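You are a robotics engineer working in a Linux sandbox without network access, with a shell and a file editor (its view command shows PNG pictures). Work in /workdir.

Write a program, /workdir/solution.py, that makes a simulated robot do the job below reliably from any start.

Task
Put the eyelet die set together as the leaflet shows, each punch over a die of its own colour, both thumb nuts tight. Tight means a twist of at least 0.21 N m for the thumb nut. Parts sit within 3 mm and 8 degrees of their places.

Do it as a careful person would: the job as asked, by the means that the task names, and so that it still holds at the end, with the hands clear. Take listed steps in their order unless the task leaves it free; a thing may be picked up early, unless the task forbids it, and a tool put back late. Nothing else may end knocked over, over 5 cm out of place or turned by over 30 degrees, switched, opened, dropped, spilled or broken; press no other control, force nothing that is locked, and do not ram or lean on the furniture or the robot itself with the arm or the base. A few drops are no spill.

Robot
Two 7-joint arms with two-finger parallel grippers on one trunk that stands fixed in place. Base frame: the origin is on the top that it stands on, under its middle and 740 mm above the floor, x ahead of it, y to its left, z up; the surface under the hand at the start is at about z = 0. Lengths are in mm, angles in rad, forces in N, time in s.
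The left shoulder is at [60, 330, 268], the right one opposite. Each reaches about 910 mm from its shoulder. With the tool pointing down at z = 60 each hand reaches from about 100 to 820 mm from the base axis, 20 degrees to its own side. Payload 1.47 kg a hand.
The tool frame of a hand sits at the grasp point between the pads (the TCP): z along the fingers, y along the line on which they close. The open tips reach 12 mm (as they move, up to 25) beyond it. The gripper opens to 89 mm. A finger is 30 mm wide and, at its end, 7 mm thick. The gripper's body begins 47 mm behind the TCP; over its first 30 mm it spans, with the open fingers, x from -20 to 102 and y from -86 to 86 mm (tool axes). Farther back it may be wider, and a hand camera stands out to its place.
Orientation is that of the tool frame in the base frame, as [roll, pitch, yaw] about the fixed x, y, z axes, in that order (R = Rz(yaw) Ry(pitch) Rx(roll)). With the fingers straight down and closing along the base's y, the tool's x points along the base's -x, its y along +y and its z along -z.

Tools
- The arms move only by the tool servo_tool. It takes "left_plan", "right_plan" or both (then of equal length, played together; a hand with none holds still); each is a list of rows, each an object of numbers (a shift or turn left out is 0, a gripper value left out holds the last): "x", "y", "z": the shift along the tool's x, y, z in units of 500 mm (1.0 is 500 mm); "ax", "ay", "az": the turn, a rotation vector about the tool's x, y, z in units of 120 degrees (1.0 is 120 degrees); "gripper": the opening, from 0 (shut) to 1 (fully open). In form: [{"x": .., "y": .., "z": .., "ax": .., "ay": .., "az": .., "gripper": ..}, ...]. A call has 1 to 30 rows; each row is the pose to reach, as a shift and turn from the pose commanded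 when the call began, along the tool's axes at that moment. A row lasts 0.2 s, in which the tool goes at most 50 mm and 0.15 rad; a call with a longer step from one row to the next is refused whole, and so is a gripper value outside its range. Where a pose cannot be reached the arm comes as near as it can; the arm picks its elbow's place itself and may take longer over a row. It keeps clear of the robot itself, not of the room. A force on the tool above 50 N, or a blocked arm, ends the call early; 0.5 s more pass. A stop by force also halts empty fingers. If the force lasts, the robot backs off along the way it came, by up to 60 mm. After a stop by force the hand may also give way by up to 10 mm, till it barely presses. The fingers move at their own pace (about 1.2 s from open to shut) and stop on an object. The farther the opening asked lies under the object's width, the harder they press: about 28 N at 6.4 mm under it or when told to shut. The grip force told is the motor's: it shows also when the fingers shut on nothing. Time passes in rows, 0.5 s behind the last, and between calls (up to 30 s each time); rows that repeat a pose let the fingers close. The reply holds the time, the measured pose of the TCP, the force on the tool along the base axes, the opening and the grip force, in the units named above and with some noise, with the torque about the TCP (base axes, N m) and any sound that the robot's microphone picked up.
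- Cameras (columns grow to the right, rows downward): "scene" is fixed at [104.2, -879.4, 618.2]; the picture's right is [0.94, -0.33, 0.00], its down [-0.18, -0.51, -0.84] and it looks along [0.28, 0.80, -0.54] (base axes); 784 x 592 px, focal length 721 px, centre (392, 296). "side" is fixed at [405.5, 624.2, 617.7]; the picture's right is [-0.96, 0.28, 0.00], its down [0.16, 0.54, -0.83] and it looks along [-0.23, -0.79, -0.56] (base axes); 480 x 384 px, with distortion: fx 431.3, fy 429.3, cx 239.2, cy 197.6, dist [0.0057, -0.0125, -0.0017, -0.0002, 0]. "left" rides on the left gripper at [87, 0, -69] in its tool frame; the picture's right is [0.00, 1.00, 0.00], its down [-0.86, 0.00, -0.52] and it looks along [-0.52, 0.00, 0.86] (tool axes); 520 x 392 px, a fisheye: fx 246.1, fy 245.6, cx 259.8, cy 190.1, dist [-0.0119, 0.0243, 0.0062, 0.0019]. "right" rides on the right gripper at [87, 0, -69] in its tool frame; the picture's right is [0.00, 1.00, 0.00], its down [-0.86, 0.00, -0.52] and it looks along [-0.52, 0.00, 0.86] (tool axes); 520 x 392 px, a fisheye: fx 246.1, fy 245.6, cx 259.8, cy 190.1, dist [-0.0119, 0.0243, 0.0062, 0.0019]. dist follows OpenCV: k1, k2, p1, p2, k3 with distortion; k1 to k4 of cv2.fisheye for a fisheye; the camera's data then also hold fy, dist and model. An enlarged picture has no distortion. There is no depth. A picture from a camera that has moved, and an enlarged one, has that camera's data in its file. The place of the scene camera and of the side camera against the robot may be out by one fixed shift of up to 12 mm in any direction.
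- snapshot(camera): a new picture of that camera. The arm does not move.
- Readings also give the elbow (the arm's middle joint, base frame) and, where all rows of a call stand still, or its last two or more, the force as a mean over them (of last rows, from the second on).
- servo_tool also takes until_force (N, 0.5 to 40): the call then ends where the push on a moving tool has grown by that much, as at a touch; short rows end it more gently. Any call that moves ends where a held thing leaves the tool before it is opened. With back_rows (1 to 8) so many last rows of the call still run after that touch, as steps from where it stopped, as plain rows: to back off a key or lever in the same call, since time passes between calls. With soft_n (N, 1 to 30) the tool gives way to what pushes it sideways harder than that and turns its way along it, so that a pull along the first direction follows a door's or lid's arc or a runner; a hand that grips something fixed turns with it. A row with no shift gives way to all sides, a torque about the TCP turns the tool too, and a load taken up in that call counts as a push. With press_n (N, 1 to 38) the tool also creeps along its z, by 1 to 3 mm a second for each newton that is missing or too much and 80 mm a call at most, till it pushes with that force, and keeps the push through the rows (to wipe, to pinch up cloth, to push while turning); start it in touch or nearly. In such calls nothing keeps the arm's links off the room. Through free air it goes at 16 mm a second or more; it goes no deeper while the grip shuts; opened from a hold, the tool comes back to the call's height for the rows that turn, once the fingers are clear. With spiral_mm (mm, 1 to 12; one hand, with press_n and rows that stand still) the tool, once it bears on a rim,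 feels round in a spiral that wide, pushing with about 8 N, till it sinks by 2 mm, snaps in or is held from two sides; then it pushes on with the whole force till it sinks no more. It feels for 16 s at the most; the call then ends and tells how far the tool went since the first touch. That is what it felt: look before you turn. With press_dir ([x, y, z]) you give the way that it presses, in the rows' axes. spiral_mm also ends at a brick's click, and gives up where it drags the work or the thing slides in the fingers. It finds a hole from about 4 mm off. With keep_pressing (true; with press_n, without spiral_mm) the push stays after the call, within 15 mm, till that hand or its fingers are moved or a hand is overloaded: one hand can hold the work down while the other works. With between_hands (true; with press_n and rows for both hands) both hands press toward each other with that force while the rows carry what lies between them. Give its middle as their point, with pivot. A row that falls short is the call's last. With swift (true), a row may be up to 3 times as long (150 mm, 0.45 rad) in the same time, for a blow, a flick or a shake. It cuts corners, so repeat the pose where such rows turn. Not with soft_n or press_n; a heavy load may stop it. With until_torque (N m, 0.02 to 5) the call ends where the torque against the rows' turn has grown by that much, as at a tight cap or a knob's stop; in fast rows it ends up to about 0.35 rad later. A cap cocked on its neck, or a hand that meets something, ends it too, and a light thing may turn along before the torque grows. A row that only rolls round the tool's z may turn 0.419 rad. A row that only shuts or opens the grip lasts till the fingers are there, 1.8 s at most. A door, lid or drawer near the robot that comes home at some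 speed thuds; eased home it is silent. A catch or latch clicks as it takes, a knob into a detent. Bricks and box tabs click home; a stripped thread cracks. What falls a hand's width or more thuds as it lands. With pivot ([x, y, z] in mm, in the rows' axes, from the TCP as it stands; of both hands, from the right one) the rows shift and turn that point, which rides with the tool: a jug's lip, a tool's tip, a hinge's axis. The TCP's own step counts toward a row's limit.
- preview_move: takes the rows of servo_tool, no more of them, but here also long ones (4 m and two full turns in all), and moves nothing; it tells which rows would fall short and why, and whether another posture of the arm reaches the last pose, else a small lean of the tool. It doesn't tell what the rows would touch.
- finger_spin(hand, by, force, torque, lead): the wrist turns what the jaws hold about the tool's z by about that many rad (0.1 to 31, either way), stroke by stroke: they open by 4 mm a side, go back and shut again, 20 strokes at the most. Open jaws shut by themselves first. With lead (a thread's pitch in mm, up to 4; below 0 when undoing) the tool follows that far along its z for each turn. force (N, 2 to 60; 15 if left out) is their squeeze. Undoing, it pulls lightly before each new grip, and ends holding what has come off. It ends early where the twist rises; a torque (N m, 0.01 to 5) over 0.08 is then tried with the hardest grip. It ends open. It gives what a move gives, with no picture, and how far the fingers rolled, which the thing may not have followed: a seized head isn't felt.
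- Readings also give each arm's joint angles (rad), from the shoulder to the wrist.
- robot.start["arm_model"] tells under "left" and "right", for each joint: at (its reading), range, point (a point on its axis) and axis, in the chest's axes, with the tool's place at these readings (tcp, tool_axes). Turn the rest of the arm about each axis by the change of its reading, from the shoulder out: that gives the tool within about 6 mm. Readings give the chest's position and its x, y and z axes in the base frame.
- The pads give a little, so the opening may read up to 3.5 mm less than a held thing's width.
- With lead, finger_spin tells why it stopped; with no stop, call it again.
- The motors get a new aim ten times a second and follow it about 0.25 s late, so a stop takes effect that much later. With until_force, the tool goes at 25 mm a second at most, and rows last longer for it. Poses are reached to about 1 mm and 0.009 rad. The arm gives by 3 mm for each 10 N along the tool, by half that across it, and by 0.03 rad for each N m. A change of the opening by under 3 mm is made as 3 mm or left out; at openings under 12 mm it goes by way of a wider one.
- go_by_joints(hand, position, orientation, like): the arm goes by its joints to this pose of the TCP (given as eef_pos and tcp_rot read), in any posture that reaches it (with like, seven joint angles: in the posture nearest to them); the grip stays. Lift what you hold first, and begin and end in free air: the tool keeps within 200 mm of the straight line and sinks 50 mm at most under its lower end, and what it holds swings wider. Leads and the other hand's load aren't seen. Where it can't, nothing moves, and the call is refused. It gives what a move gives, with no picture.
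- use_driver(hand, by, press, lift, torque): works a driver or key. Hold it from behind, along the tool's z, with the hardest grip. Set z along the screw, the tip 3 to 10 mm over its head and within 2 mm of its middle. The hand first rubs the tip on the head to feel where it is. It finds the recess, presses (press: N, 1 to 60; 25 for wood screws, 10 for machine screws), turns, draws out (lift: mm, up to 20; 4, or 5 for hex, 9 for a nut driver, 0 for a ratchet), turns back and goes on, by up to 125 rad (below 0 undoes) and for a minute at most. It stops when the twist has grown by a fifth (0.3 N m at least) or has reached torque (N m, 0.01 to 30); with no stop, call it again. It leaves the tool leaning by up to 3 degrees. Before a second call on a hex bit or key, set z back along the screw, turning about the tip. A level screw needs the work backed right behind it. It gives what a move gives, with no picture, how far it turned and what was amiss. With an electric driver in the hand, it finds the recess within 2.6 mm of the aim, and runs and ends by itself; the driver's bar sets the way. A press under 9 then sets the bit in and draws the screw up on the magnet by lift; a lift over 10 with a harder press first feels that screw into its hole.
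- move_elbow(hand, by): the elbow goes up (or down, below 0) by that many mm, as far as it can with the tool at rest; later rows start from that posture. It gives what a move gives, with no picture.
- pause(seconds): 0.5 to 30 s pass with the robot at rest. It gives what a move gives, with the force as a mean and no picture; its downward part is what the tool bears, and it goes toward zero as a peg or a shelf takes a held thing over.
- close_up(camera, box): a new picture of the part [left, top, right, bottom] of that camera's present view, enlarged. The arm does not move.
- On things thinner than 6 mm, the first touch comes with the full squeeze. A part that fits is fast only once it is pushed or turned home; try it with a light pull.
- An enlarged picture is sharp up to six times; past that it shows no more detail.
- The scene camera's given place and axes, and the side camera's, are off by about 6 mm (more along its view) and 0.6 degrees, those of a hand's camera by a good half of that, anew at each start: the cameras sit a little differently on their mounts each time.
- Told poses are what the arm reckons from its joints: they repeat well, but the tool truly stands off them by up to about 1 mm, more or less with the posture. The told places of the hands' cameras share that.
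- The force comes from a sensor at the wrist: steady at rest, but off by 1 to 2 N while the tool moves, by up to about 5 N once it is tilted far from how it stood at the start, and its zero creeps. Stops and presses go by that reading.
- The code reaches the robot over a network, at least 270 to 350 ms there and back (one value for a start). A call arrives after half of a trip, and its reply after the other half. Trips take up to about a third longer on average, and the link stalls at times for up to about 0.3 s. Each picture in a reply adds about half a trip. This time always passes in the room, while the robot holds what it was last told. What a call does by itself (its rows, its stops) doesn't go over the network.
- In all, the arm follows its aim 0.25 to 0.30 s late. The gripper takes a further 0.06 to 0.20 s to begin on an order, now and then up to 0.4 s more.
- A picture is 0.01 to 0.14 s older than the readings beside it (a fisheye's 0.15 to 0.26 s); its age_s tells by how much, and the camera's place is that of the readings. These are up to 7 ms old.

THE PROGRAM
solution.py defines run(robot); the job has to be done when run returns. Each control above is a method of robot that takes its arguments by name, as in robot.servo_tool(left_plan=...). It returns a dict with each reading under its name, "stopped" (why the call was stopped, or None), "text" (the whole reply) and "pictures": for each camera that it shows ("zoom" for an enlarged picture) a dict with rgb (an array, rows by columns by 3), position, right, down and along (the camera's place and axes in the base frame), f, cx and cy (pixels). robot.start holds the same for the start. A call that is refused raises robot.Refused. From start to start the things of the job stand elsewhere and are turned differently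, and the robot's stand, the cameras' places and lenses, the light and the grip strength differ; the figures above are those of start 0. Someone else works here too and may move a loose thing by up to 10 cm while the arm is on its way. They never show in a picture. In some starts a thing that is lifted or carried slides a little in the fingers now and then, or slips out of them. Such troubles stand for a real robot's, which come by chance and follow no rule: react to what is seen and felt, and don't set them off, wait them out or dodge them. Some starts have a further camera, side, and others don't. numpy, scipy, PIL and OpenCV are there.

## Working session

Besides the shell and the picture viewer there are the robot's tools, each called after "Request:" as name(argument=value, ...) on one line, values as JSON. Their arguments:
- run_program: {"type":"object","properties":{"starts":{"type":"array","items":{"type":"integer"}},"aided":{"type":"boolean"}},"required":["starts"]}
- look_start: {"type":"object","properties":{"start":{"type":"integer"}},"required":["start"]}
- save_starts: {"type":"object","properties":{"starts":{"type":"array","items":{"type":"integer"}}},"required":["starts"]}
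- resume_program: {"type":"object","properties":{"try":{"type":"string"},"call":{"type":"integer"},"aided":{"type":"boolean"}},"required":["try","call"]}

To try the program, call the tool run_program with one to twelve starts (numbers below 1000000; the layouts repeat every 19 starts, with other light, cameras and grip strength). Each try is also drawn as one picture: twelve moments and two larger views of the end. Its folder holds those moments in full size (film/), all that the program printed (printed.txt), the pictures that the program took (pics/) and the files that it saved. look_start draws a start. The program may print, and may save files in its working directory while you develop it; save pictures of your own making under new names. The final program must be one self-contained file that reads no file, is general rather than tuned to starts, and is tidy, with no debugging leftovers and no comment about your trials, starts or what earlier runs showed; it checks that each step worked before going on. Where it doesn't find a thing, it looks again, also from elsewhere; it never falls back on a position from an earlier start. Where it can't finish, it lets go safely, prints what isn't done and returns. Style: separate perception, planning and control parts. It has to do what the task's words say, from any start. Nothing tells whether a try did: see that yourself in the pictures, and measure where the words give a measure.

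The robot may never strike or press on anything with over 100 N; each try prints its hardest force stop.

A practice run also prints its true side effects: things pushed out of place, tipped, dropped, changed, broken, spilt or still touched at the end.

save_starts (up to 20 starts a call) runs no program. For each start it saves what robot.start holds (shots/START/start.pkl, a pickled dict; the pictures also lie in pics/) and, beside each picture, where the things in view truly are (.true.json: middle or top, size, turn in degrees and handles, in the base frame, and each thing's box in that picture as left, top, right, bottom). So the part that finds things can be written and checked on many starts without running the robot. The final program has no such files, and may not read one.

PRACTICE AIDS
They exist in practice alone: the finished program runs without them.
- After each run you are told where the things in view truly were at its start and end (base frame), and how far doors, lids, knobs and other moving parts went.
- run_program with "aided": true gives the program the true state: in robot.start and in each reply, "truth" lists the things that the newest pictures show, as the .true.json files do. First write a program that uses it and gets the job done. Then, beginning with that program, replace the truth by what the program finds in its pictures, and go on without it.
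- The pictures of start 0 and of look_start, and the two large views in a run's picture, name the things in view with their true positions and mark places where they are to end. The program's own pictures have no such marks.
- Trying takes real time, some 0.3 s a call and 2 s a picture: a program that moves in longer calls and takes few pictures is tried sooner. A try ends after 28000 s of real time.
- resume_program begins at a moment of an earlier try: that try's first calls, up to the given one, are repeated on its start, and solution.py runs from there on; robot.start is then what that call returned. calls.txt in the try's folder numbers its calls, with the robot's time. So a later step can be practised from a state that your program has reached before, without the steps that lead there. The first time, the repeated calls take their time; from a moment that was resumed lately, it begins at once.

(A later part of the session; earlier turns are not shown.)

```bash
cd /workdir; ls; ls src dev; wc -l src/*.py; cat /tmp/plan.txt | tail -30; ps aux | grep python | head
```

```text
build
dev
pics
runs
shots
solution.py
src
start0
view
dev:
base4.py
base4b.py
build.py
data.py
exp0.py
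fake.py
kin0.py
lib0.py
main_close.py
main_survey.py
meas.py
mont.py
par.sh
rec.py
t_blend.py
t_calib.py
t_close.py
t_col.py
t_dims.py
t_large.py
t_mosaic.py
t_plan.py
t_small.py
t_why.py
v_close.py

src:
00_head.py
10_geometry.py
20_shapes.py
25_robot_model.py
30_view.py
31_fit.py
32_search.py
33_find.py
34_bench.py
40_kinematics.py
41_routes.py
42_grasps.py
50_arm.py
51_skills.py
60_job.py
    21 src/00_head.py
   155 src/10_geometry.py
   278 src/20_shapes.py
    61 src/25_robot_model.py
   125 src/30_view.py
    75 src/31_fit.py
   181 src/32_search.py
   176 src/33_find.py
   184 src/34_bench.py
    54 src/40_kinematics.py
   148 src/41_routes.py
   268 src/42_grasps.py
   128 src/50_arm.py
   271 src/51_skills.py
   140 src/60_job.py
  2265 total
agent     5963  0.0  0.0   3660  2416 ?        S    02:44   0:00 xargs -P2 -I{} sh -c python3 t_close.py {} > /tmp/par_{}.txt 2>&1
agent     5965  0.0  0.1   5260  4136 ?        S    02:44   0:00 sh -c python3 t_close.py 2 > /tmp/par_2.txt 2>&1
agent     5970  0.0  0.1   5260  4188 ?        S    02:44   0:00 sh -c python3 t_close.py 6 > /tmp/par_6.txt 2>&1
agent     5987  0.0  0.0   4320  2644 ?        S    02:44   0:00 grep python
```

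```bash
cd /workdir; cat src/00_head.py src/10_geometry.py src/20_shapes.py src/25_robot_model.py
```

```text
"""Put the eyelet die set together as its leaflet shows.

The hand cameras survey the bench, and every thing is found by laying a model of its edges over
several pictures.  Each part is then looked at closely, taken with a grasp that is clear of its
neighbours both where it lies and where it goes, set in under a light force guard and checked.
A part that cannot go straight in is first laid down in a better way, and one that is lost is
looked for again.

Sections: geometry, models, perception, planning, control, the job.
Lengths are in mm, angles in rad and forces in N; poses are 4 x 4 matrices in the base frame.
"""

import functools
import itertools
from dataclasses import dataclass, field, replace

import cv2
import numpy as np
from scipy import ndimage
from scipy.spatial.transform import Rotation


# ======================================================================================
# Geometry
# ======================================================================================

X, Y, Z = np.eye(3)


def norm(vectors):
    return np.linalg.norm(vectors, axis=-1)


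def unit(vectors):
    vectors = np.asarray(vectors, float)
    return vectors / np.maximum(norm(vectors), 1e-9)[..., None]


def dot(a, b):
    return np.sum(a * b, axis=-1)


def pose(rotation=np.eye(3), position=(0.0, 0.0, 0.0)):
    """One pose, or a stack of poses."""
    rotation, position = np.asarray(rotation, float), np.asarray(position, float)
    result = np.zeros(np.broadcast_shapes(rotation.shape[:-2], position.shape[:-1]) + (4, 4))
    result[..., :3, :3], result[..., :3, 3], result[..., 3, 3] = rotation, position, 1.0
    return result


def shift(x=0.0, y=0.0, z=0.0):
    return pose(position=np.stack(np.broadcast_arrays(x, y, z), -1))


def turn(axis, angle):
    vectors = np.asarray(axis, float) * np.asarray(angle, float)[..., None]
    matrices = Rotation.from_rotvec(vectors.reshape(-1, 3)).as_matrix()
    return pose(matrices.reshape(vectors.shape[:-1] + (3, 3)))


def inverse(frame):
    back = np.swapaxes(frame[..., :3, :3], -1, -2)
    return pose(back, -(back @ frame[..., :3, 3:])[..., 0])


def rotate(frame, vectors):
    return np.asarray(vectors) @ np.swapaxes(frame[..., :3, :3], -1, -2)


def apply(frame, points):
    offset = frame[..., None, :3, 3] if frame.ndim > 2 else frame[:3, 3]
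    return rotate(frame, points) + offset


def rotation_vector(frame):
    vectors = Rotation.from_matrix(frame[..., :3, :3].reshape(-1, 3, 3)).as_rotvec()
    return vectors.reshape(frame.shape[:-2] + (3,))


def from_twist(twist):
    """The pose made of a shift twist[:3] and a rotation vector twist[3:]."""
    return pose(Rotation.from_rotvec(twist[3:]).as_matrix(), twist[:3])


def frame_along(axis, toward, position=(0.0, 0.0, 0.0)):
    """Poses whose z is the axis and whose x points as nearly as it can the given way."""
    axis, toward = np.broadcast_arrays(unit(axis), np.asarray(toward, float) + [1e-6, 2e-6, 0.0])
    across = unit(np.cross(axis, toward))
    return pose(np.stack([np.cross(across, axis), across, axis], -1), position)


def direction(tilt, heading):
    tilt, heading = np.broadcast_arrays(tilt, heading)
    level = np.sin(tilt)
    return np.stack([level * np.cos(heading), level * np.sin(heading), np.cos(tilt)], -1)


def circle_angles(count):
    return np.arange(count) * (2 * np.pi / count)


def grid(*axes):
    return np.stack(np.meshgrid(*axes, indexing="ij"), -1).reshape(-1, len(axes)).astype(float)


@dataclass
class Solid:
    """A box, or a cylinder about z when the radius is given.  A floor is meant to be neared."""

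    frame: np.ndarray
    half: np.ndarray
    radius: float = 0.0
    floor: bool = False

    def moved(self, frame):
        return Solid(frame @ self.frame, self.half, self.radius, self.floor)

    def distance(self, points):
        local = (points - self.frame[:3, 3]) @ self.frame[:3, :3]
        x, y, z = (np.abs(local[..., i]) - self.half[i] for i in range(3))
        side = np.hypot(np.maximum(x, 0), np.maximum(y, 0)) + np.minimum(np.maximum(x, y), 0)
        side -= self.radius
        return np.hypot(np.maximum(side, 0), np.maximum(z, 0)) + np.minimum(np.maximum(side, z), 0)

    def corners(self):
        rim = direction(np.pi / 2, circle_angles(16)) * self.radius if self.radius else np.zeros(3)
        ends = grid([-1, 1], [-1, 1], [-1, 1]) * self.half
        return apply(self.frame, np.unique((ends[:, None] + rim).reshape(-1, 3), axis=0))

    def hides(self, eye, points, margin):
        """Whether the solid, grown by the margin, lies between the eye and each point."""
        sides = direction(np.pi / 2, circle_angles(16 if self.radius else 4))
        normals = np.vstack([sides, Z, -Z])
        reach = np.abs(normals) @ self.half + self.radius * norm(normals[:, :2]) + margin
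        local = inverse(self.frame)
        start = apply(local, points) @ normals.T - reach
        slope = normals @ apply(local, eye) - reach - start
        crossing = -start / np.where(np.abs(slope) < 1e-9, 1e-9, slope)
        enter = np.where(slope < -1e-9, crossing, 0).max(-1)
        leave = np.where(slope < -1e-9, 1, crossing).min(-1)
        return np.maximum(enter, 0) < np.minimum(leave, 1)


def box(x, y, z, floor=False):
    """A box from its (low, high) spans."""
    spans = np.array([x, y, z], float)
    return Solid(pose(position=spans.mean(1)), (spans[:, 1] - spans[:, 0]) / 2, floor=floor)


def cylinder(radius, z, x=0.0, y=0.0):
    return Solid(shift(x, y, (z[0] + z[1]) / 2), np.array([0, 0, (z[1] - z[0]) / 2]), radius)


def bar(start, end, radius):
    """A cylinder from one point to another."""
    start, end = np.asarray(start, float), np.asarray(end, float)
    frame = frame_along(end - start, [0.3, 0.5, 0.8], (start + end) / 2)
    return Solid(frame, np.array([0, 0, norm(end - start) / 2]), radius)



def near_solids(solids, point, distance):
    return [solid for solid in solids if solid.distance(point) < distance]


def square_around(point, half_width):
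    return [(middle - half_width, middle + half_width) for middle in point[:2]]


def lies_within(point, area):
    return all(low <= value <= high for value, (low, high) in zip(point, area))


def levelled(frame):
    """The pose set down flat on the table."""
    return frame_along(Z, frame[:3, 0], frame[:3, 3] * [1, 1, 0])
# ======================================================================================
# Models
# ======================================================================================

def rim(radius, z, x=0.0, y=0.0):
    """A level circle as rows of a point and the short piece of edge that it stands for."""
    count = int(np.clip(4 * radius, 12, 48))
    spokes = radius * direction(np.pi / 2, circle_angles(count))
    return np.hstack([spokes + [x, y, z], np.cross(Z, spokes) * 2 * np.pi / count])


def line(start, end, spacing):
    start, end = np.asarray(start, float), np.asarray(end, float)
    count = max(2, int(norm(end - start) / spacing))
    piece = (end - start) / count
    return np.hstack([start + np.outer(np.arange(count) + 0.5, piece), np.tile(piece, (count, 1))])


def top_edges(solid, spacing=4.0):
    corners = apply(solid.frame, solid.half * [[-1, -1, 1], [1, -1, 1], [1, 1, 1], [-1, 1, 1]])
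    return np.vstack([line(a, b, spacing) for a, b in zip(corners, np.roll(corners, 1, 0))])


def hidden(solids, eye, points, margin):
    result = np.zeros(len(points), bool)
    for solid in solids:
        result |= solid.hides(eye, points, margin)
    return result


@dataclass(eq=False)
class Shape:
    """A kind of thing: the solids that fill it, its edges, and points that show its colour.

    Mantles are upright cones (x, y, radius, z, radius, z), whose edges depend on the view.
    Holes are (x, y, radius, z of the floor).  Round parts have a profile of (radius, z) corners.
    A part is gripped across its grip width, somewhere within the heights of its grip span.
    """

    name: str
    colour: str
    solids: list
    edges: np.ndarray
    core: np.ndarray
    mantles: list = field(default_factory=list)
    holes: list = field(default_factory=list)
    profile: np.ndarray = None
    grip_width: float = 0.0
    grip_span: tuple = (0.0, 0.0)

    def hull(self):
        return np.vstack([solid.corners() for solid in self.solids])

    def skin(self):
        """Points all over a part."""
        if not self.is_round:
            spans = zip(self.hull.min(0), self.hull.max(0), (17, 3, 2))
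            return grid(*(np.linspace(*span) for span in spans))
        rings = np.vstack([np.linspace(a, b, int(abs(b[1] - a[1]) / 7) + 2)
                           for a, b in zip(self.profile, self.profile[1:])])
        return np.vstack([radius * direction(np.pi / 2, circle_angles(2 * int(radius / 2 + 2)))
                          + z * Z for radius, z in np.unique(rings, axis=0)])

    def height(self):
        return self.hull[:, 2].max()

    @property
    def middle(self):
        return Z * self.height / 2

    def reach(self):
        return norm(self.hull - self.middle).max()

    @property
    def is_round(self):
        return self.profile is not None

    @property
    def has_equal_ends(self):
        return self.is_round and len(self.profile) == 2

    def outline(self, eye):
        """The edges that an eye at this place in the shape's frame can see."""
        edges = [self.edges]
        for x, y, low_radius, low, high_radius, high in self.mantles:
            away = eye[:2] - [x, y]
            radius = low_radius + (high_radius - low_radius) * (eye[2] - low) / (high - low)
            if abs(radius) < norm(away):
                spread = np.arccos(radius / norm(away)) * np.array([-1, 1])
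                for side in direction(np.pi / 2, np.arctan2(away[1], away[0]) + spread):
                    edges.append(line([x, y, low] + low_radius * side,
                                      [x, y, high] + high_radius * side,
                                      1.5 if self.is_round else 5.0))
        edges = np.vstack(edges)
        return edges[~hidden(self.solids, eye, edges[:, :3], -0.45)]


@dataclass(eq=False)
class Thing:
    """A shape at a pose, with the share of its edges and of its colour that pictures showed.

    The evidence sums up, in mm of edge, what spoke for it less what spoke against it.
    """

    shape: Shape
    pose: np.ndarray
    match: float = 0.0
    tint: float = 0.0
    evidence: float = 0.0

    @property
    def centre(self):
        return apply(self.pose, self.shape.middle)

    @property
    def solids(self):
        return [solid.moved(self.pose) for solid in self.shape.solids]


def solids_of(things):
    return [solid for thing in things for solid in thing.solids]


def turned(name, colour, profile, rims, grip_span, bore=0.0):
    """A round part from the (radius, z) corners of its outside and its visible (radius, z) rims."""
    profile = np.array(profile, float)
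    sides = [(a, b) for a, b in zip(profile, profile[1:]) if b[1] > a[1]]
    solids = [cylinder((a[0] + b[0]) / 2, (a[1], b[1])) for a, b in sides]
    edges = np.vstack([rim(*circle) for circle in rims])
    core = np.vstack([rim((min(a[0], b[0]) + (bore or 0.2 * a[0])) / 2, z)[::3, :3] for a, b in sides
                      if b[1] - a[1] > 8 for z in np.arange(a[1] + 3, b[1] - 1, 5)])
    mantles = [(0, 0, *a, *b) for a, b in sides if b[1] - a[1] > 3]
    return Shape(name, colour, solids, edges, core, mantles, profile=profile,
                 grip_width=2 * profile[:, 0].max(), grip_span=grip_span)


def sleeve(name, colour, radius, bore, height):
    return turned(name, colour, [(radius, 0), (radius, height)],
                  grid([radius, bore], [0, height]), (0, height), bore)


def plate(name, colour, length, width, height, holes):
    """A flat part with (x, y, radius) holes."""
    body = box((-length / 2, length / 2), (-width / 2, width / 2), (0, height))
    core = grid(np.linspace(-0.45, 0.45, 14) * length, np.array([-0.3, 0.0, 0.3]) * width, [height])
    for x, y, radius in holes:
        core = core[norm(core[:, :2] - [x, y]) > radius + 2]
    edges = np.vstack([top_edges(body)] + [rim(radius, height, x, y) for x, y, radius in holes])
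    return Shape(name, colour, [body], edges, core, grip_width=width, grip_span=(0, height))


def board(name, length, width, rails, holes=()):
    """A wooden board with rails given by their spans, and (x, y, radius, z) holes in the rails."""
    solids = [box((-length / 2, length / 2), (-width / 2, width / 2), (0, 9), floor=True)]
    solids += [box(*spans, floor=True) for spans in rails]
    edges = [top_edges(solid) for solid in solids] + [rim(r, z, x, y) for x, y, r, z in holes]
    core = grid(np.linspace(-0.46, 0.46, 7) * length, np.linspace(-0.46, 0.46, 7) * width, [9])
    return Shape(name, "wood", solids, np.vstack(edges), core,
                 holes=[(*hole[:3], 9) for hole in holes])


HOLES, POSTS, ROW = (-39, -13, 13, 39), (-75, 75), -2.5
PINS, PIN_ROW = (-34, 34), 32.5


def die_shoe():
    shoe = plate("die shoe", "slate", 200, 95, 20, [(x, ROW, 6.3) for x in HOLES])
    for x in POSTS:
        shoe.solids += [cylinder(8, (20, 103), x, ROW), cylinder(4, (103, 120.5), x, ROW)]
        shoe.mantles += [(x, ROW, 8, 30, 8, 101), (x, ROW, 4, 106, 4, 119)]
        shoe.edges = np.vstack([shoe.edges, rim(3.2, 120.5, x, ROW)])
    for x in PINS:
        shoe.solids.append(cylinder(3, (20, 31), x, PIN_ROW))
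        shoe.edges = np.vstack([shoe.edges, rim(2.6, 31, x, PIN_ROW)])
    return shoe


def heel_board():
    """The board with the heels, where the things of the job next door begin."""
    rails = [((x - 16, x + 16), (-80, 80), (9, 20)) for x in (-46, 46)]
    shape = board("heel board", 178, 178, rails)
    for x, y in grid([-46, 46], [-46, 46]):
        shape.solids.append(box((x - 28, x + 28), (y - 32, y + 32), (18, 28)))
        shape.edges = np.vstack([shape.edges, rim(2.8, 26, x, y - 14), rim(2.8, 26, x, y + 14)])
        shape.core = shape.core[np.abs(shape.core[:, :2] - [x, y]).max(1) > 29]
    return shape


def leaflet(width=425.0, length=312.0):
    """A leaflet on its stand, leaning back along x from its lower edge."""
    face = turn(Y, -np.pi / 3)
    sheet = box((0, length), (-width / 2, width / 2), (-3, 1.5)).moved(face)
    stand = box((8, 200), (-width / 2, width / 2), (0, 3))
    core = grid([6], np.linspace(-0.48, 0.48, 16) * width, [1])
    return Shape("leaflet", "paper", [sheet, stand], top_edges(sheet, 8.0), apply(face, core))


DIE_BODY, DIE_RIMS = [(5.9, 0), (5.9, 10), (10, 10), (10, 22)], [(5.4, 0), (10, 10), (9.7, 22)]
PUNCH_HEAD, PUNCH_RIMS = [(4.95, 32), (9, 32), (9, 44)], [(9, 32), (8.7, 44)]
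EYELET_DIE = turned("eyelet die", "silver", DIE_BODY + [(3.5, 22), (2, 26)],
                    DIE_RIMS + [(3.5, 22), (1.9, 26)], (10, 22))
HOOK_DIE = turned("hook die", "gold", DIE_BODY + [(7.5, 22), (7.5, 24)],
                  DIE_RIMS + [(7.5, 24), (5, 24)], (10, 22))
EYELET_PUNCH = turned("eyelet punch", "silver", [(1, 0), (4.95, 7)] + PUNCH_HEAD,
                      PUNCH_RIMS, (32, 44))
HOOK_PUNCH = turned("hook punch", "gold", [(3.5, 0), (4.95, 1.8)] + PUNCH_HEAD,
                    PUNCH_RIMS + [(4, 0.5)], (32, 44))
SPRING = sleeve("spring", "red", 13.5, 8.6, 44)
COLLAR = sleeve("collar", "white", 13, 8.4, 10)
NUT = sleeve("thumb nut", "black", 14.75, 4.3, 15)
FENCE = plate("edge fence", "green", 110, 14, 16, [(x, 0, 3.5) for x in PINS])
STRIKER = plate("striker plate", "black", 190, 42, 8, [(x, 0, 8.7) for x in POSTS])
HOLDER = plate("punch holder", "blue", 190, 42, 14,
               [(x, 0, 8.3) for x in POSTS] + [(x, 0, 5.2) for x in HOLES[:3]])
SHOE, HEEL_BOARD, LEAFLET = die_shoe(), heel_board(), leaflet()
RACK = board("plate rack", 208, 188, [((x - 6, x + 6), (-88, 88), (9, 21)) for x in (-45, 45)])
TOOL_BOARD = board("tool board", 208, 188,
                   [((-96, -66), (-88, 88), (9, 19)), ((-43, -13), (-88, 88), (9, 33))],
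                   [(x, y, radius, z) for x, radius, z in ((-81, 6.3, 19), (-28, 5.3, 33))
                    for y in (-66, -22, 22, 66)])
PUNCHES, PLATES = (EYELET_PUNCH, HOOK_PUNCH), (HOLDER, STRIKER, FENCE)
ROUND_PARTS = (EYELET_DIE, HOOK_DIE, *PUNCHES, SPRING, COLLAR, NUT)


@dataclass(frozen=True)
class Seat:
    """Where a part belongs, in the shoe's frame.

    Its foot meets the hole or the post at the entry height.  It may be let go from any of the
    drops above its place, the first being the best.
    """

    shape: Shape
    place: tuple
    entry: float
    drops: tuple

    @property
    def pose(self):
        return shift(*self.place)

    @property
    def depth(self):
        return self.entry - self.place[2]


def row_of_seats(shapes, xs, y, z, entry, drops):
    return tuple(Seat(shape, (x, y, z), entry, drops) for shape, x in zip(shapes, xs))


STEPS = (
    row_of_seats([EYELET_DIE] * 2 + [HOOK_DIE] * 2, HOLES, ROW, 10, 20, (0.3, 2, 4, 5.5)),
    row_of_seats([FENCE], [0], PIN_ROW, 20, 31, (0.3, 3)),
    row_of_seats([SPRING] * 2, POSTS, ROW, 20, 120.5, (0.5, 8, 16, 26, 40)),
    row_of_seats([HOLDER], [0], ROW, 64, 120.5, (0.3, 3)),
    row_of_seats([EYELET_PUNCH] * 2 + [HOOK_PUNCH] * 2, HOLES, ROW, 46, 78, (0.5, 4, 8, 13, 18, 22)),
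    row_of_seats([STRIKER], [0], ROW, 90, 120.5, (0.3, 3)),
    row_of_seats([COLLAR] * 2, POSTS, ROW, 98, 120.5, (0.3, 3, 6)),
    row_of_seats([NUT] * 2, POSTS, ROW, 114.5, 120.5, (-2,)),
)
TIGHT_NUT_HEIGHT, THREAD_PITCH = 107.0, 1.25


@functools.lru_cache(maxsize=None)
def assembled(seats):
    """The shoe with parts in these seats, as one shape."""
    shape = replace(SHOE, solids=list(SHOE.solids), mantles=list(SHOE.mantles))
    for seat in seats:
        x, y, z = seat.place
        shape.solids += Thing(seat.shape, seat.pose).solids
        shape.edges = np.vstack([shape.edges, seat.shape.edges + [x, y, z, 0, 0, 0]])
        shape.mantles += [tuple(np.add(mantle, [x, y, 0, z, 0, z])) for mantle in seat.shape.mantles]
    shape.core = shape.core[~hidden(shape.solids[1:], 5000 * Z, shape.core, 2.0)]
    return shape
CAMERA = shift(87, 0, -69) @ turn(Y, -0.543) @ turn(Z, np.pi / 2)
FULL_GAP = 88.0
PAD_HALF_WIDTH, PAD_LENGTH = 16.0, 41.0


def tip_reach(gap):
    """How far the finger tips stand beyond the grasp point; the fingers swing on 55 mm links."""
    return np.sqrt(55.0 ** 2 - (gap / 2 - 9) ** 2) - 30


def finger_solids(gap):
    tip, face = tip_reach(gap), gap / 2
    solids = []
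    for side in (-1, 1):
        pad, back = np.sort(side * (face + np.array([[0, 6.5], [6.5, 17]])))
        solids.append(box((-PAD_HALF_WIDTH, PAD_HALF_WIDTH), pad, (tip - PAD_LENGTH, tip)))
        solids.append(box((-9, 9), back, (tip - 55, tip - 8)))
    return solids


def hand_spheres(gap):
    """Rows of x, y, z and radius that cover the gripper and its camera in the tool frame."""
    tip, face = tip_reach(gap), gap / 2
    joint = np.array([0, face + 10.5, tip - 47.5])
    knuckle = [0, np.interp(gap, [0, 27, 45, 88], [47, 61, 68, 81]),
               np.interp(gap, [0, 27, 45, 88], [-45, -51, -56, -75])]
    inner_link = np.linspace(joint, [0, 15, -60], 3)[:, None] + np.outer([-9, 0, 9], X)
    mirrored = [
        (grid([-16, -8, 0, 8, 16], [face, face + 6.5], [tip]), 0.0),
        (grid(np.linspace(-13, 13, 5), [face + 3.25], tip - np.r_[3.25, 10, 18, 27, 37]), 3.25),
        (grid([-4, 4], [face + 9.5], tip - np.arange(12, 45, 8)), 4.5),
        (inner_link.reshape(-1, 3), 7.0),
        (np.linspace(joint, knuckle, 4)[1:], 8.5),
        (np.linspace(knuckle, [0, 45, -92], 3)[1:], 10.0),
        (grid([-11, 3, 17], [8, 25, 42], [-59]), 12.5),
        (grid([1], [0.1, 24], [-84, -108]), 32.0),
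        (grid([0], [16], [-132, -156]), 38.0),
        (grid([-48], [9], [-91, -103, -115]), 12.0),
        (np.array([[81, 7, -80], [95, 7, -75], [105, 7, -90], [91, 7, -97]]), 9.0),
    ]
    central = [
        (np.linspace([38, 0, -128], [80, 0, -96], 4), 15.0),
        (grid([0], [0], [-180, -210, -240]), 45.0),
        (np.array([[0, -42, -175]]), 17.0),
    ]
    parts = mirrored + [(points * [1, -1, 1], radius) for points, radius in mirrored] + central
    spheres = np.vstack([np.c_[points, np.full(len(points), radius)] for points, radius in parts])
    spheres[:, 3] += 0.03 * np.clip(-20 - spheres[:, 2], 0, 200)
    return spheres


TABLE = box((-60, 900), (-1200, 1200), (-100, 0), floor=True)
WALL = box((830, 900), (-1200, 1200), (0, 1000))
MAST = [cylinder(48, (0, 100)), box((-115, 80), (-26, 26), (95, 124)),
        bar((15, 0, 120), (-60, 0, 700), 26)]
TRUNK = MAST + [cylinder(radius, z, 60, y) for y in (-330, 330)
                for radius, z in ((66, (0, 14)), (52, (0, 330)))]
SHOULDERS = [cylinder(85, (190, 350), 60, y) for y in (-330, 330)]
BACKDROP = box((0, 200), (-900, 900), (0, 312)).moved(shift(x=490) @ turn(Y, np.pi / 6))
HEADROOM = box((-60, 900), (-1200, 1200), (-100, 110), floor=True)
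TRAVEL_HEIGHT = 132.0
```

```bash
cd /workdir; cat src/30_view.py src/31_fit.py src/32_search.py
```

```text
# ======================================================================================
# Perception
# ======================================================================================

def ramp(values, zero, one):
    return np.clip((values - zero) / (one - zero), 0, 1)


def sample(image, pixels):
    pixels = np.asarray(pixels, np.float32)
    flat = pixels.reshape(-1, pixels.shape[-2], 2)
    values = cv2.remap(image, flat, None, cv2.INTER_LINEAR)
    return values.reshape(pixels.shape[:-1] + image.shape[2:])


def gradients(image, blur):
    smooth = cv2.GaussianBlur(np.sqrt(np.float32(image) + 8) * 24, (0, 0), blur)
    return cv2.Scharr(smooth, -1, 1, 0) / 32, cv2.Scharr(smooth, -1, 0, 1) / 32


def band(values, low, high, soft):
    return ramp(values, low - soft, low) * ramp(values, high + soft, high)


COLOURS = {
    "gold": lambda h, s, v: np.max([band(h, 35, 65, 5) * ramp(s, 0.5, 0.62),
                                    band(h, 47, 72, 5) * ramp(s, 0.08, 0.2),
                                    0.5 * ramp(v, 1.3, 1.45)], 0),
    "red": lambda h, s, v: band(h, -8, 10, 6) * ramp(s, 0.2, 0.38),
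    "green": lambda h, s, v: band(h, 118, 136, 10) * ramp(s, 0.15, 0.27),
    "blue": lambda h, s, v: band(h, 212, 228, 10) * ramp(s, 0.2, 0.33),
    "slate": lambda h, s, v: band(h, 182, 210, 14) * band(s, 0.085, 0.25, 0.05),
    "wood": lambda h, s, v: band(h, 26, 38, 7) * band(s, 0.26, 0.5, 0.1),
    "paper": lambda h, s, v: ramp(s, 0.22, 0.14) * ramp(v, 1.0, 1.25),
    "white": lambda h, s, v: ramp(s, 0.22, 0.12) * ramp(v, 0.7, 1.15),
    "black": lambda h, s, v: ramp(s, 0.22, 0.12) * ramp(v, 1.0, 0.72),
    "silver": lambda h, s, v: 0.6 * ramp(s, 0.26, 0.14),
}


@dataclass
class Camera:
    """What is learnt of a hand's camera: how it sits on its mount and how it shows the table."""

    mount: np.ndarray = field(default_factory=lambda: np.eye(4))
    grey: np.ndarray = None
    is_calibrated: bool = False

    def balance(self, views):
        pixels = np.vstack([view.image[::8, ::8].reshape(-1, 3) for view in views]) + 1.0
        self.grey = np.ones(3)
        for tolerance in (0.2, 0.08):
            ratios = pixels / self.grey
            neutral = np.ptp(ratios, axis=1) < tolerance * ratios.max(1)
            self.grey = np.median(pixels[neutral], axis=0)


class View:
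    """An enlarged picture of a hand's camera, and the pose of the tool when it was taken."""

    def __init__(self, picture, tool, camera, distance):
        self.tool, self.lens = tool, camera
        self.focal, self.centre = picture["f"], np.array([picture["cx"], picture["cy"]]) - 0.5
        self.image = np.asarray(picture["rgb"], np.uint8)
        self.size = np.array(self.image.shape[1::-1])
        self.scale = self.focal / distance

    @property
    def camera(self):
        return self.tool @ CAMERA @ self.lens.mount

    @property
    def eye(self):
        return self.camera[:3, 3]

    def pixels(self, points):
        return self.project(apply(inverse(self.camera), points))

    def on_level(self, pixels, z):
        """Where the rays of the pixels meet the level z."""
        rays = np.c_[(pixels - self.centre) / self.focal, np.ones(len(pixels))]
        rays = rotate(self.camera, rays)
        return self.eye + rays * (z - self.eye[2]) / np.minimum(rays[:, 2:], -0.05)

    def tones(self):
        smooth = cv2.GaussianBlur(np.float32(self.image), (0, 0), max(0.8, 0.5 * self.scale))
        tones = cv2.cvtColor(np.float32(smooth / self.lens.grey), cv2.COLOR_RGB2HSV)
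        tones[..., 0] = (tones[..., 0] + 30) % 360 - 30
        return tones

    def colour_at(self, name, pixels):
        columns, rows = np.clip(np.round(pixels), 0, self.size - 1).astype(int).T
        return COLOURS[name](*self.tones[rows, columns].T)

    def project(self, local):
        """Pixels of points that are given in the camera's frame."""
        return local[..., :2] / np.maximum(local[..., 2:], 1.0) * self.focal + self.centre

    def shows(self, pixels, border=3):
        return ((pixels > border) & (pixels < self.size - 1 - border)).all(-1)

    def gradients(self):
        return gradients(self.image, 0.9)

    def noise(self):
        return float(np.percentile(norm(np.dstack(self.gradients)[::4, ::4]), 40))

    def nearest_edges(self, pixels, normals, reach):
        """Along each normal: the way to the likeliest edge in pixels, and how clear it is."""
        steps = np.arange(-np.ceil(2 * reach) - 3, np.ceil(2 * reach) + 3.1, 0.5)
        places = pixels[:, None] + steps[:, None] * normals[:, None]
        dx, dy = (sample(gradient, places) for gradient in self.gradients)
        across = norm(dx * normals[:, None, :1] + dy * normals[:, None, 1:])
        aligned = (across / np.maximum(np.hypot(norm(dx), norm(dy)), 1e-6)) ** 6
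        sharp = across - 0.7 * ndimage.minimum_filter1d(across, 13, axis=1)
        clear = (ramp(sharp, 1.2 * self.noise, 2 * self.noise + 4) * aligned)[:, 1:-1]
        left, here, right = across[:, :-2], across[:, 1:-1], across[:, 2:]
        clear *= (here >= left) & (here > right)
        offsets = steps[1:-1] + 0.25 * (left - right) / np.minimum(left - 2 * here + right, -1e-6)
        likely = clear * here ** 0.25 * np.exp(-0.5 * (offsets / reach) ** 2)
        best = np.arange(len(pixels)), likely.argmax(1)
        return np.clip(offsets[best], steps[0], steps[-1]), clear[best]
def crowding(places, pieces):
    """For each piece of edge in a picture, given in mm: how many of them run along there."""
    ways, headings = places[:, None] - places, unit(pieces)
    along = dot(ways, headings)
    nearness = np.exp(-0.5 * (along ** 2 / 1.5 ** 2 + (dot(ways, ways) - along ** 2) / 0.8 ** 2))
    return np.maximum(1, (nearness * (headings @ headings.T) ** 4) @ norm(pieces) / 3.8)


def edge_errors(thing, view, occluders, reach, pivot):
    """How far the thing's edges lie from the picture's.

    Returns the errors in mm, their weights, the edges' seen lengths, and the errors' slopes
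    against a twist of the thing about the pivot and against a twist of the camera.
    """
    to_camera = inverse(view.camera) @ thing.pose
    edges = thing.shape.outline(inverse(to_camera)[:3, 3])
    edges = edges[view.shows(view.project(apply(to_camera, edges[:, :3])))]
    edges = edges[~hidden(occluders, view.eye, apply(thing.pose, edges[:, :3]), -0.4)]
    if not len(edges):
        return np.zeros(0), np.zeros(0), np.zeros(0), np.zeros((0, 12))
    points = apply(to_camera, edges[:, :3])
    pixels, scale = view.project(points), view.focal / points[:, 2]
    pieces = view.project(points + rotate(to_camera, edges[:, 3:])) - pixels
    normals, lengths = unit(pieces[:, ::-1] * [-1, 1]), norm(pieces) / scale
    if thing.shape.is_round:
        lengths /= crowding(pixels / scale.mean(), pieces / scale.mean())
    offsets, clear = view.nearest_edges(pixels, normals, max(0.8, reach * scale.mean()))
    slope = np.c_[normals, -dot(normals, points[:, :2]) / points[:, 2]]
    to_pivot = inverse(pivot) @ view.camera
    own = rotate(to_pivot, slope)
    slopes = [own, np.cross(apply(to_pivot, points), own), -slope, -np.cross(points, slope)]
    return offsets / scale, clear, lengths, np.hstack(slopes)


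def colours_seen(thing, view, occluders):
    points = apply(thing.pose, thing.shape.core)
    pixels = view.pixels(points)
    seen = view.shows(pixels) & ~hidden(occluders, view.eye, points, -0.4)
    return view.colour_at(thing.shape.colour, pixels[seen])


def colour_weight(shape):
    """How many mm of edge one point of the right colour is worth."""
    return (50 if shape.is_round else 300) / len(shape.core)


def refine(thing, views, freedom, occluders, reaches, pivot=None, mount=None):
    """The thing moved onto the edges in the pictures, looking less far for them each time.

    The freedom is how far it may be expected to shift along and turn about the pivot's axes, by
    default the base's axes at its centre.  A camera mount that is handed in, and that the views
    share, is corrected along with it.
    """
    thing = Thing(thing.shape, thing.pose)
    pivot = pose(position=thing.centre) if pivot is None else pivot
    spread = np.r_[freedom, np.repeat([4.0, 0.008], 3) * (mount is not None)]
    moved = np.zeros(12)
    for reach in reaches:
        measured = [edge_errors(thing, view, occluders, reach, pivot) for view in views]
        errors, clear, lengths, slopes = map(np.concatenate, zip(*measured))
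        slopes *= spread
        trust, step = clear * np.minimum(lengths, 2) / (2 * reach) ** 2, np.zeros(12)
        for _ in range(3):
            weighted = slopes.T * trust / (1 + ((errors - slopes @ step) / reach) ** 2) ** 2
            step = np.linalg.solve(weighted @ slopes + np.eye(12), weighted @ errors - moved)
        moved += step
        thing.pose = pivot @ from_twist((step * spread)[:6]) @ inverse(pivot) @ thing.pose
        if mount is not None:
            mount[:] = mount @ from_twist((step * spread)[6:])
    found = clear * np.exp(-0.5 * ((errors - slopes @ step) / (0.1 + reaches[-1])) ** 2)
    thing.match = found @ lengths / max(lengths.sum(), 1e-6)
    tints = np.concatenate([colours_seen(thing, view, occluders) for view in views])
    thing.tint = tints.mean() if len(tints) else 0.0
    thing.evidence = (found - 0.35) @ lengths + colour_weight(thing.shape) * (tints - 0.5).sum()
    return thing
class Clues:
    """A view boiled down for searching: one map for each edge direction and one for each colour.

    The maps, in per cent, are above zero where they speak for a thing and below zero where they
    speak against it.  Edges of known things, and all that the screens hide, say nothing.
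    """

    SCALE, DIRECTIONS = 1.25, 8

    def __init__(self, view, slack, known=(), screens=()):
        self.view, self.zoom = view, min(1.0, self.SCALE / view.scale)
        size = tuple(np.round(view.size * self.zoom).astype(int))
        dx, dy = gradients(cv2.resize(view.image, size, interpolation=cv2.INTER_AREA), 0.8)
        doubled = dot(dx, dx) - dot(dy, dy) + 2j * dot(dx, dy)
        strength = np.sqrt(np.abs(doubled))
        noise = np.percentile(strength[::3, ::3], 40)
        crest = strength / np.maximum(cv2.dilate(strength, np.ones((3, 3))), 1e-6)
        sharp = strength - cv2.erode(strength, np.ones((7, 7)))
        explained = self.outlines(known, size)
        coarse = grid(*(np.linspace(0, length - 1, 96) for length in view.size))
        screened = hidden(screens, view.eye, view.on_level(coarse, 5), 3.0).reshape(96, 96).T
        self.open = cv2.resize(screened.astype(np.float32), size) < 0.5
        edges = ramp(sharp, 1.5 * noise + 0.5, 2.5 * noise + 5) * crest ** 3 * self.open * ~explained
        edges = [np.float32(edges * (0.5 + 0.5 * np.cos(np.angle(doubled) - angle)) ** 5)
                 for angle in circle_angles(self.DIRECTIONS)]
        radius = 8 * view.scale * self.zoom
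        density = np.sort([cv2.GaussianBlur(edge, (0, 0), radius) for edge in edges], 0)
        self.roundness = np.sqrt(np.maximum(density[:5].mean(0) * radius, 0))
        maps = [np.maximum(self.widened(edge, slack), 0.25 * explained) - 0.35 for edge in edges]
        tones = cv2.resize(view.tones, size, interpolation=cv2.INTER_NEAREST_EXACT)
        maps += [rule(*np.moveaxis(tones, -1, 0)) - 0.5 for rule in COLOURS.values()]
        self.maps = np.stack([np.pad(np.int8(100 * image * self.open), 1) for image in maps])

    def outlines(self, things, size):
        mask = np.zeros(size[::-1], np.uint8)
        for thing in things:
            edges = thing.shape.outline(apply(inverse(thing.pose), self.view.eye))
            ends = edges[:, None, :3] + edges[:, None, 3:] * [[-0.5], [0.5]]
            pixels = np.clip(self.view.pixels(apply(thing.pose, ends)) * self.zoom, -5000, 5000)
            cv2.polylines(mask, np.round(pixels).astype(np.int32), False, 1, 3)
        return mask > 0

    @staticmethod
    def widened(edge, slack):
        result = grown = edge
        for step in range(1, slack + 2):
            grown = cv2.dilate(grown, cv2.getStructuringElement(step % 2, (3, 3)))
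            result = np.maximum(result, grown * (1 - 0.6 * (step / (slack + 1)) ** 2))
        return result

    def read(self, channels, x, y, z):
        """The maps' values at points that are given in the camera's frame."""
        _, height, width = self.maps.shape
        factor = np.float32(self.view.focal * self.zoom) / np.maximum(z, 1)
        middle = ((self.view.centre + 0.5) * self.zoom + 1).astype(np.float32)
        columns = np.clip(x * factor + middle[0], 0, width - 1).astype(np.int32)
        rows = np.clip(y * factor + middle[1], 0, height - 1).astype(np.int32)
        return self.maps.ravel()[(channels * height + rows) * width + columns]

    def look_up(self, image, points):
        """An image of the maps' size read at points in the room; nan where they are not seen."""
        pixels = self.view.pixels(points)
        values = sample(np.where(self.open, image, np.nan).astype(np.float32), pixels * self.zoom)
        return np.where(self.view.shows(pixels, 8), values, np.nan)

    def colour(self, name):
        return self.maps[self.DIRECTIONS + list(COLOURS).index(name), 1:-1, 1:-1] / 100 + 0.5


@functools.lru_cache(maxsize=None)
def templates(shape):
    """Evenly spread edges, and the length that each stands for, seen from 0, 5, 10 ... degrees."""
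    count, results, weights = 44 if shape.is_round else 90, [], []
    for sight in direction(np.radians(np.arange(0, 181 if shape.is_round else 1, 5.0)), 0.0):
        edges = shape.outline(shape.middle + sight * (350 if shape.is_round else 5000))
        edges = edges[edges[:, 2] < 150]
        places, pieces = np.cross(edges[:, :3], sight), np.cross(edges[:, 3:], sight)
        lengths = np.cumsum(norm(pieces) / crowding(places, pieces))
        weights.append(lengths[-1] / count)
        results.append(edges[np.searchsorted(lengths, (np.arange(count) + 0.5) * weights[-1])])
    return np.array(results), np.array(weights)


def weigh_poses(shape, turns, origins, all_clues):
    """The evidence for the shape in each of the turns at each of that turn's origins."""
    table, lengths = templates(shape)
    core = shape.core[np.linspace(0, len(shape.core) - 1, 16).astype(int)]
    core_weight = colour_weight(shape) * len(shape.core) / len(core)
    total = np.zeros(origins.shape[:2], np.float32)
    for clues in all_clues:
        view, to_camera = clues.view, inverse(clues.view.camera)
        places = apply(to_camera, origins).astype(np.float32)
        seen = np.flatnonzero(view.shows(view.project(places[0]), -0.6 * shape.reach))
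        if not len(seen):
            continue
        places, frames, index = places[:, seen], turns, np.zeros(len(turns), int)
        if shape.is_round:
            sight = unit(view.eye - origins.mean((0, 1)))
            frames = frame_along(turns[:, :3, 2], sight)
            index = np.round(np.degrees(np.arccos(turns[:, :3, 2] @ sight)) / 5).astype(int)
        points, pieces = (rotate(to_camera @ frames, part) for part in np.split(table[index], 2, -1))
        near = places.mean(1, keepdims=True) + points
        along = view.project(near + pieces) - view.project(near)
        angles = np.arctan2(along[..., 0], -along[..., 1]) / np.pi
        channels = np.round(angles * clues.DIRECTIONS).astype(np.int32) % clues.DIRECTIONS
        colour = clues.DIRECTIONS + list(COLOURS).index(shape.colour)
        channels = np.pad(channels, ((0, 0), (0, len(core))), constant_values=colour)
        points = np.hstack([points, rotate(to_camera @ frames, core)]).astype(np.float32)
        coordinates = (places[:, :, None, axis] + points[:, None, :, axis] for axis in range(3))
        values = clues.read(channels[:, None], *coordinates)
        total[:, seen] += (values[..., :-len(core)].sum(-1) * lengths[index, None]
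                           + values[..., -len(core):].sum(-1) * core_weight)
    return total / 100


class Relief:
    """The heights of what a part may rest on, with the edges drawn back a little."""

    CORNER, SIZE = np.float32([-150, -900]), (1050, 1800)

    def __init__(self, things):
        heights = np.zeros(self.SIZE, np.float32)
        for thing in sorted(things, key=lambda thing: thing.centre[2]):
            hulls = [solid.corners() for solid in thing.solids]
            for corners in sorted(hulls, key=lambda hull: hull[:, 2].max()):
                outline = cv2.convexHull(self.cells(corners)[:, ::-1].copy())
                cv2.fillConvexPoly(heights, outline, float(corners[:, 2].max()))
            for x, y, radius, floor in thing.shape.holes:
                centre = self.cells(apply(thing.pose, [x, y, 0]))[::-1].tolist()
                cv2.circle(heights, centre, round(radius), floor, -1)
        self.heights = cv2.erode(heights, np.ones((5, 5)))

    def cells(self, points):
        cells = (points[..., :2] - self.CORNER + 0.5).astype(np.int32)
        return np.clip(cells, 0, np.array(self.SIZE, np.int32) - 1)

    def under(self, points):
        cells = self.cells(points)
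        return self.heights[cells[..., 0], cells[..., 1]]

    def drop(self, shape, turns, spots):
        """The part's origins when, in each turn, it is let down with its middle over each spot."""
        offsets = rotate(turns, shape.skin - shape.middle)[:, None]
        ground = self.under(np.float32(spots[:, None, :2]) + np.float32(offsets[..., :2]))
        heights = (ground - offsets[..., 2]).max(-1)
        middles = np.dstack([np.broadcast_to(spots[:, :2], heights.shape + (2,)), heights])
        return middles - rotate(turns, shape.middle[None])

    def settle(self, part):
        """The pose that the round part tips into from where it is."""
        axis = part.pose[:3, 2]
        tilts = np.radians(np.arange(181))
        turns = frame_along(direction(tilts, np.arctan2(axis[1], axis[0])), Z)
        origins = self.drop(part.shape, turns, part.centre[None])[:, 0]
        heights = (origins + rotate(turns, part.shape.middle[None])[:, 0])[:, 2]
        lowest = heights == ndimage.minimum_filter1d(heights, 9)
        rests = np.flatnonzero(lowest | (np.sin(tilts) < 1e-6))
        best = rests[np.argmin(np.abs(tilts[rests] - np.arccos(np.clip(axis[2], -1, 1))))]
        return shift(*origins[best]) @ turns[best]


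@functools.lru_cache(maxsize=None)
def all_turns(shape):
    """Every way a round part may point, more finely for the long ones."""
    step = np.radians(15 if shape.height > 40 else 20)
    last = 90 if shape.has_equal_ends else 180
    tilts = [tilt for tilt in (0, 20, 40, 60, 78, 90, 102, 120, 150, 180) if tilt <= last]
    axes = [direction(tilt, circle_angles(max(1, round(2 * np.pi * np.sin(tilt) / step))))
            for tilt in np.radians(tilts)]
    return frame_along(np.vstack(axes), Z)


def best_poses(scores, turns, origins, count, alike, apart):
    """The best scores and poses, each unlike the better ones in its turn or apart from them."""
    scores, poses = scores.copy(), []
    for _ in range(count):
        which, where = np.unravel_index(scores.argmax(), scores.shape)
        poses.append((scores.max(), shift(*origins[which, where]) @ turns[which]))
        near = norm(origins - origins[which, where]) < apart
        scores[near & alike(turns, turns[which])[:, None]] = -np.inf
    return poses
```

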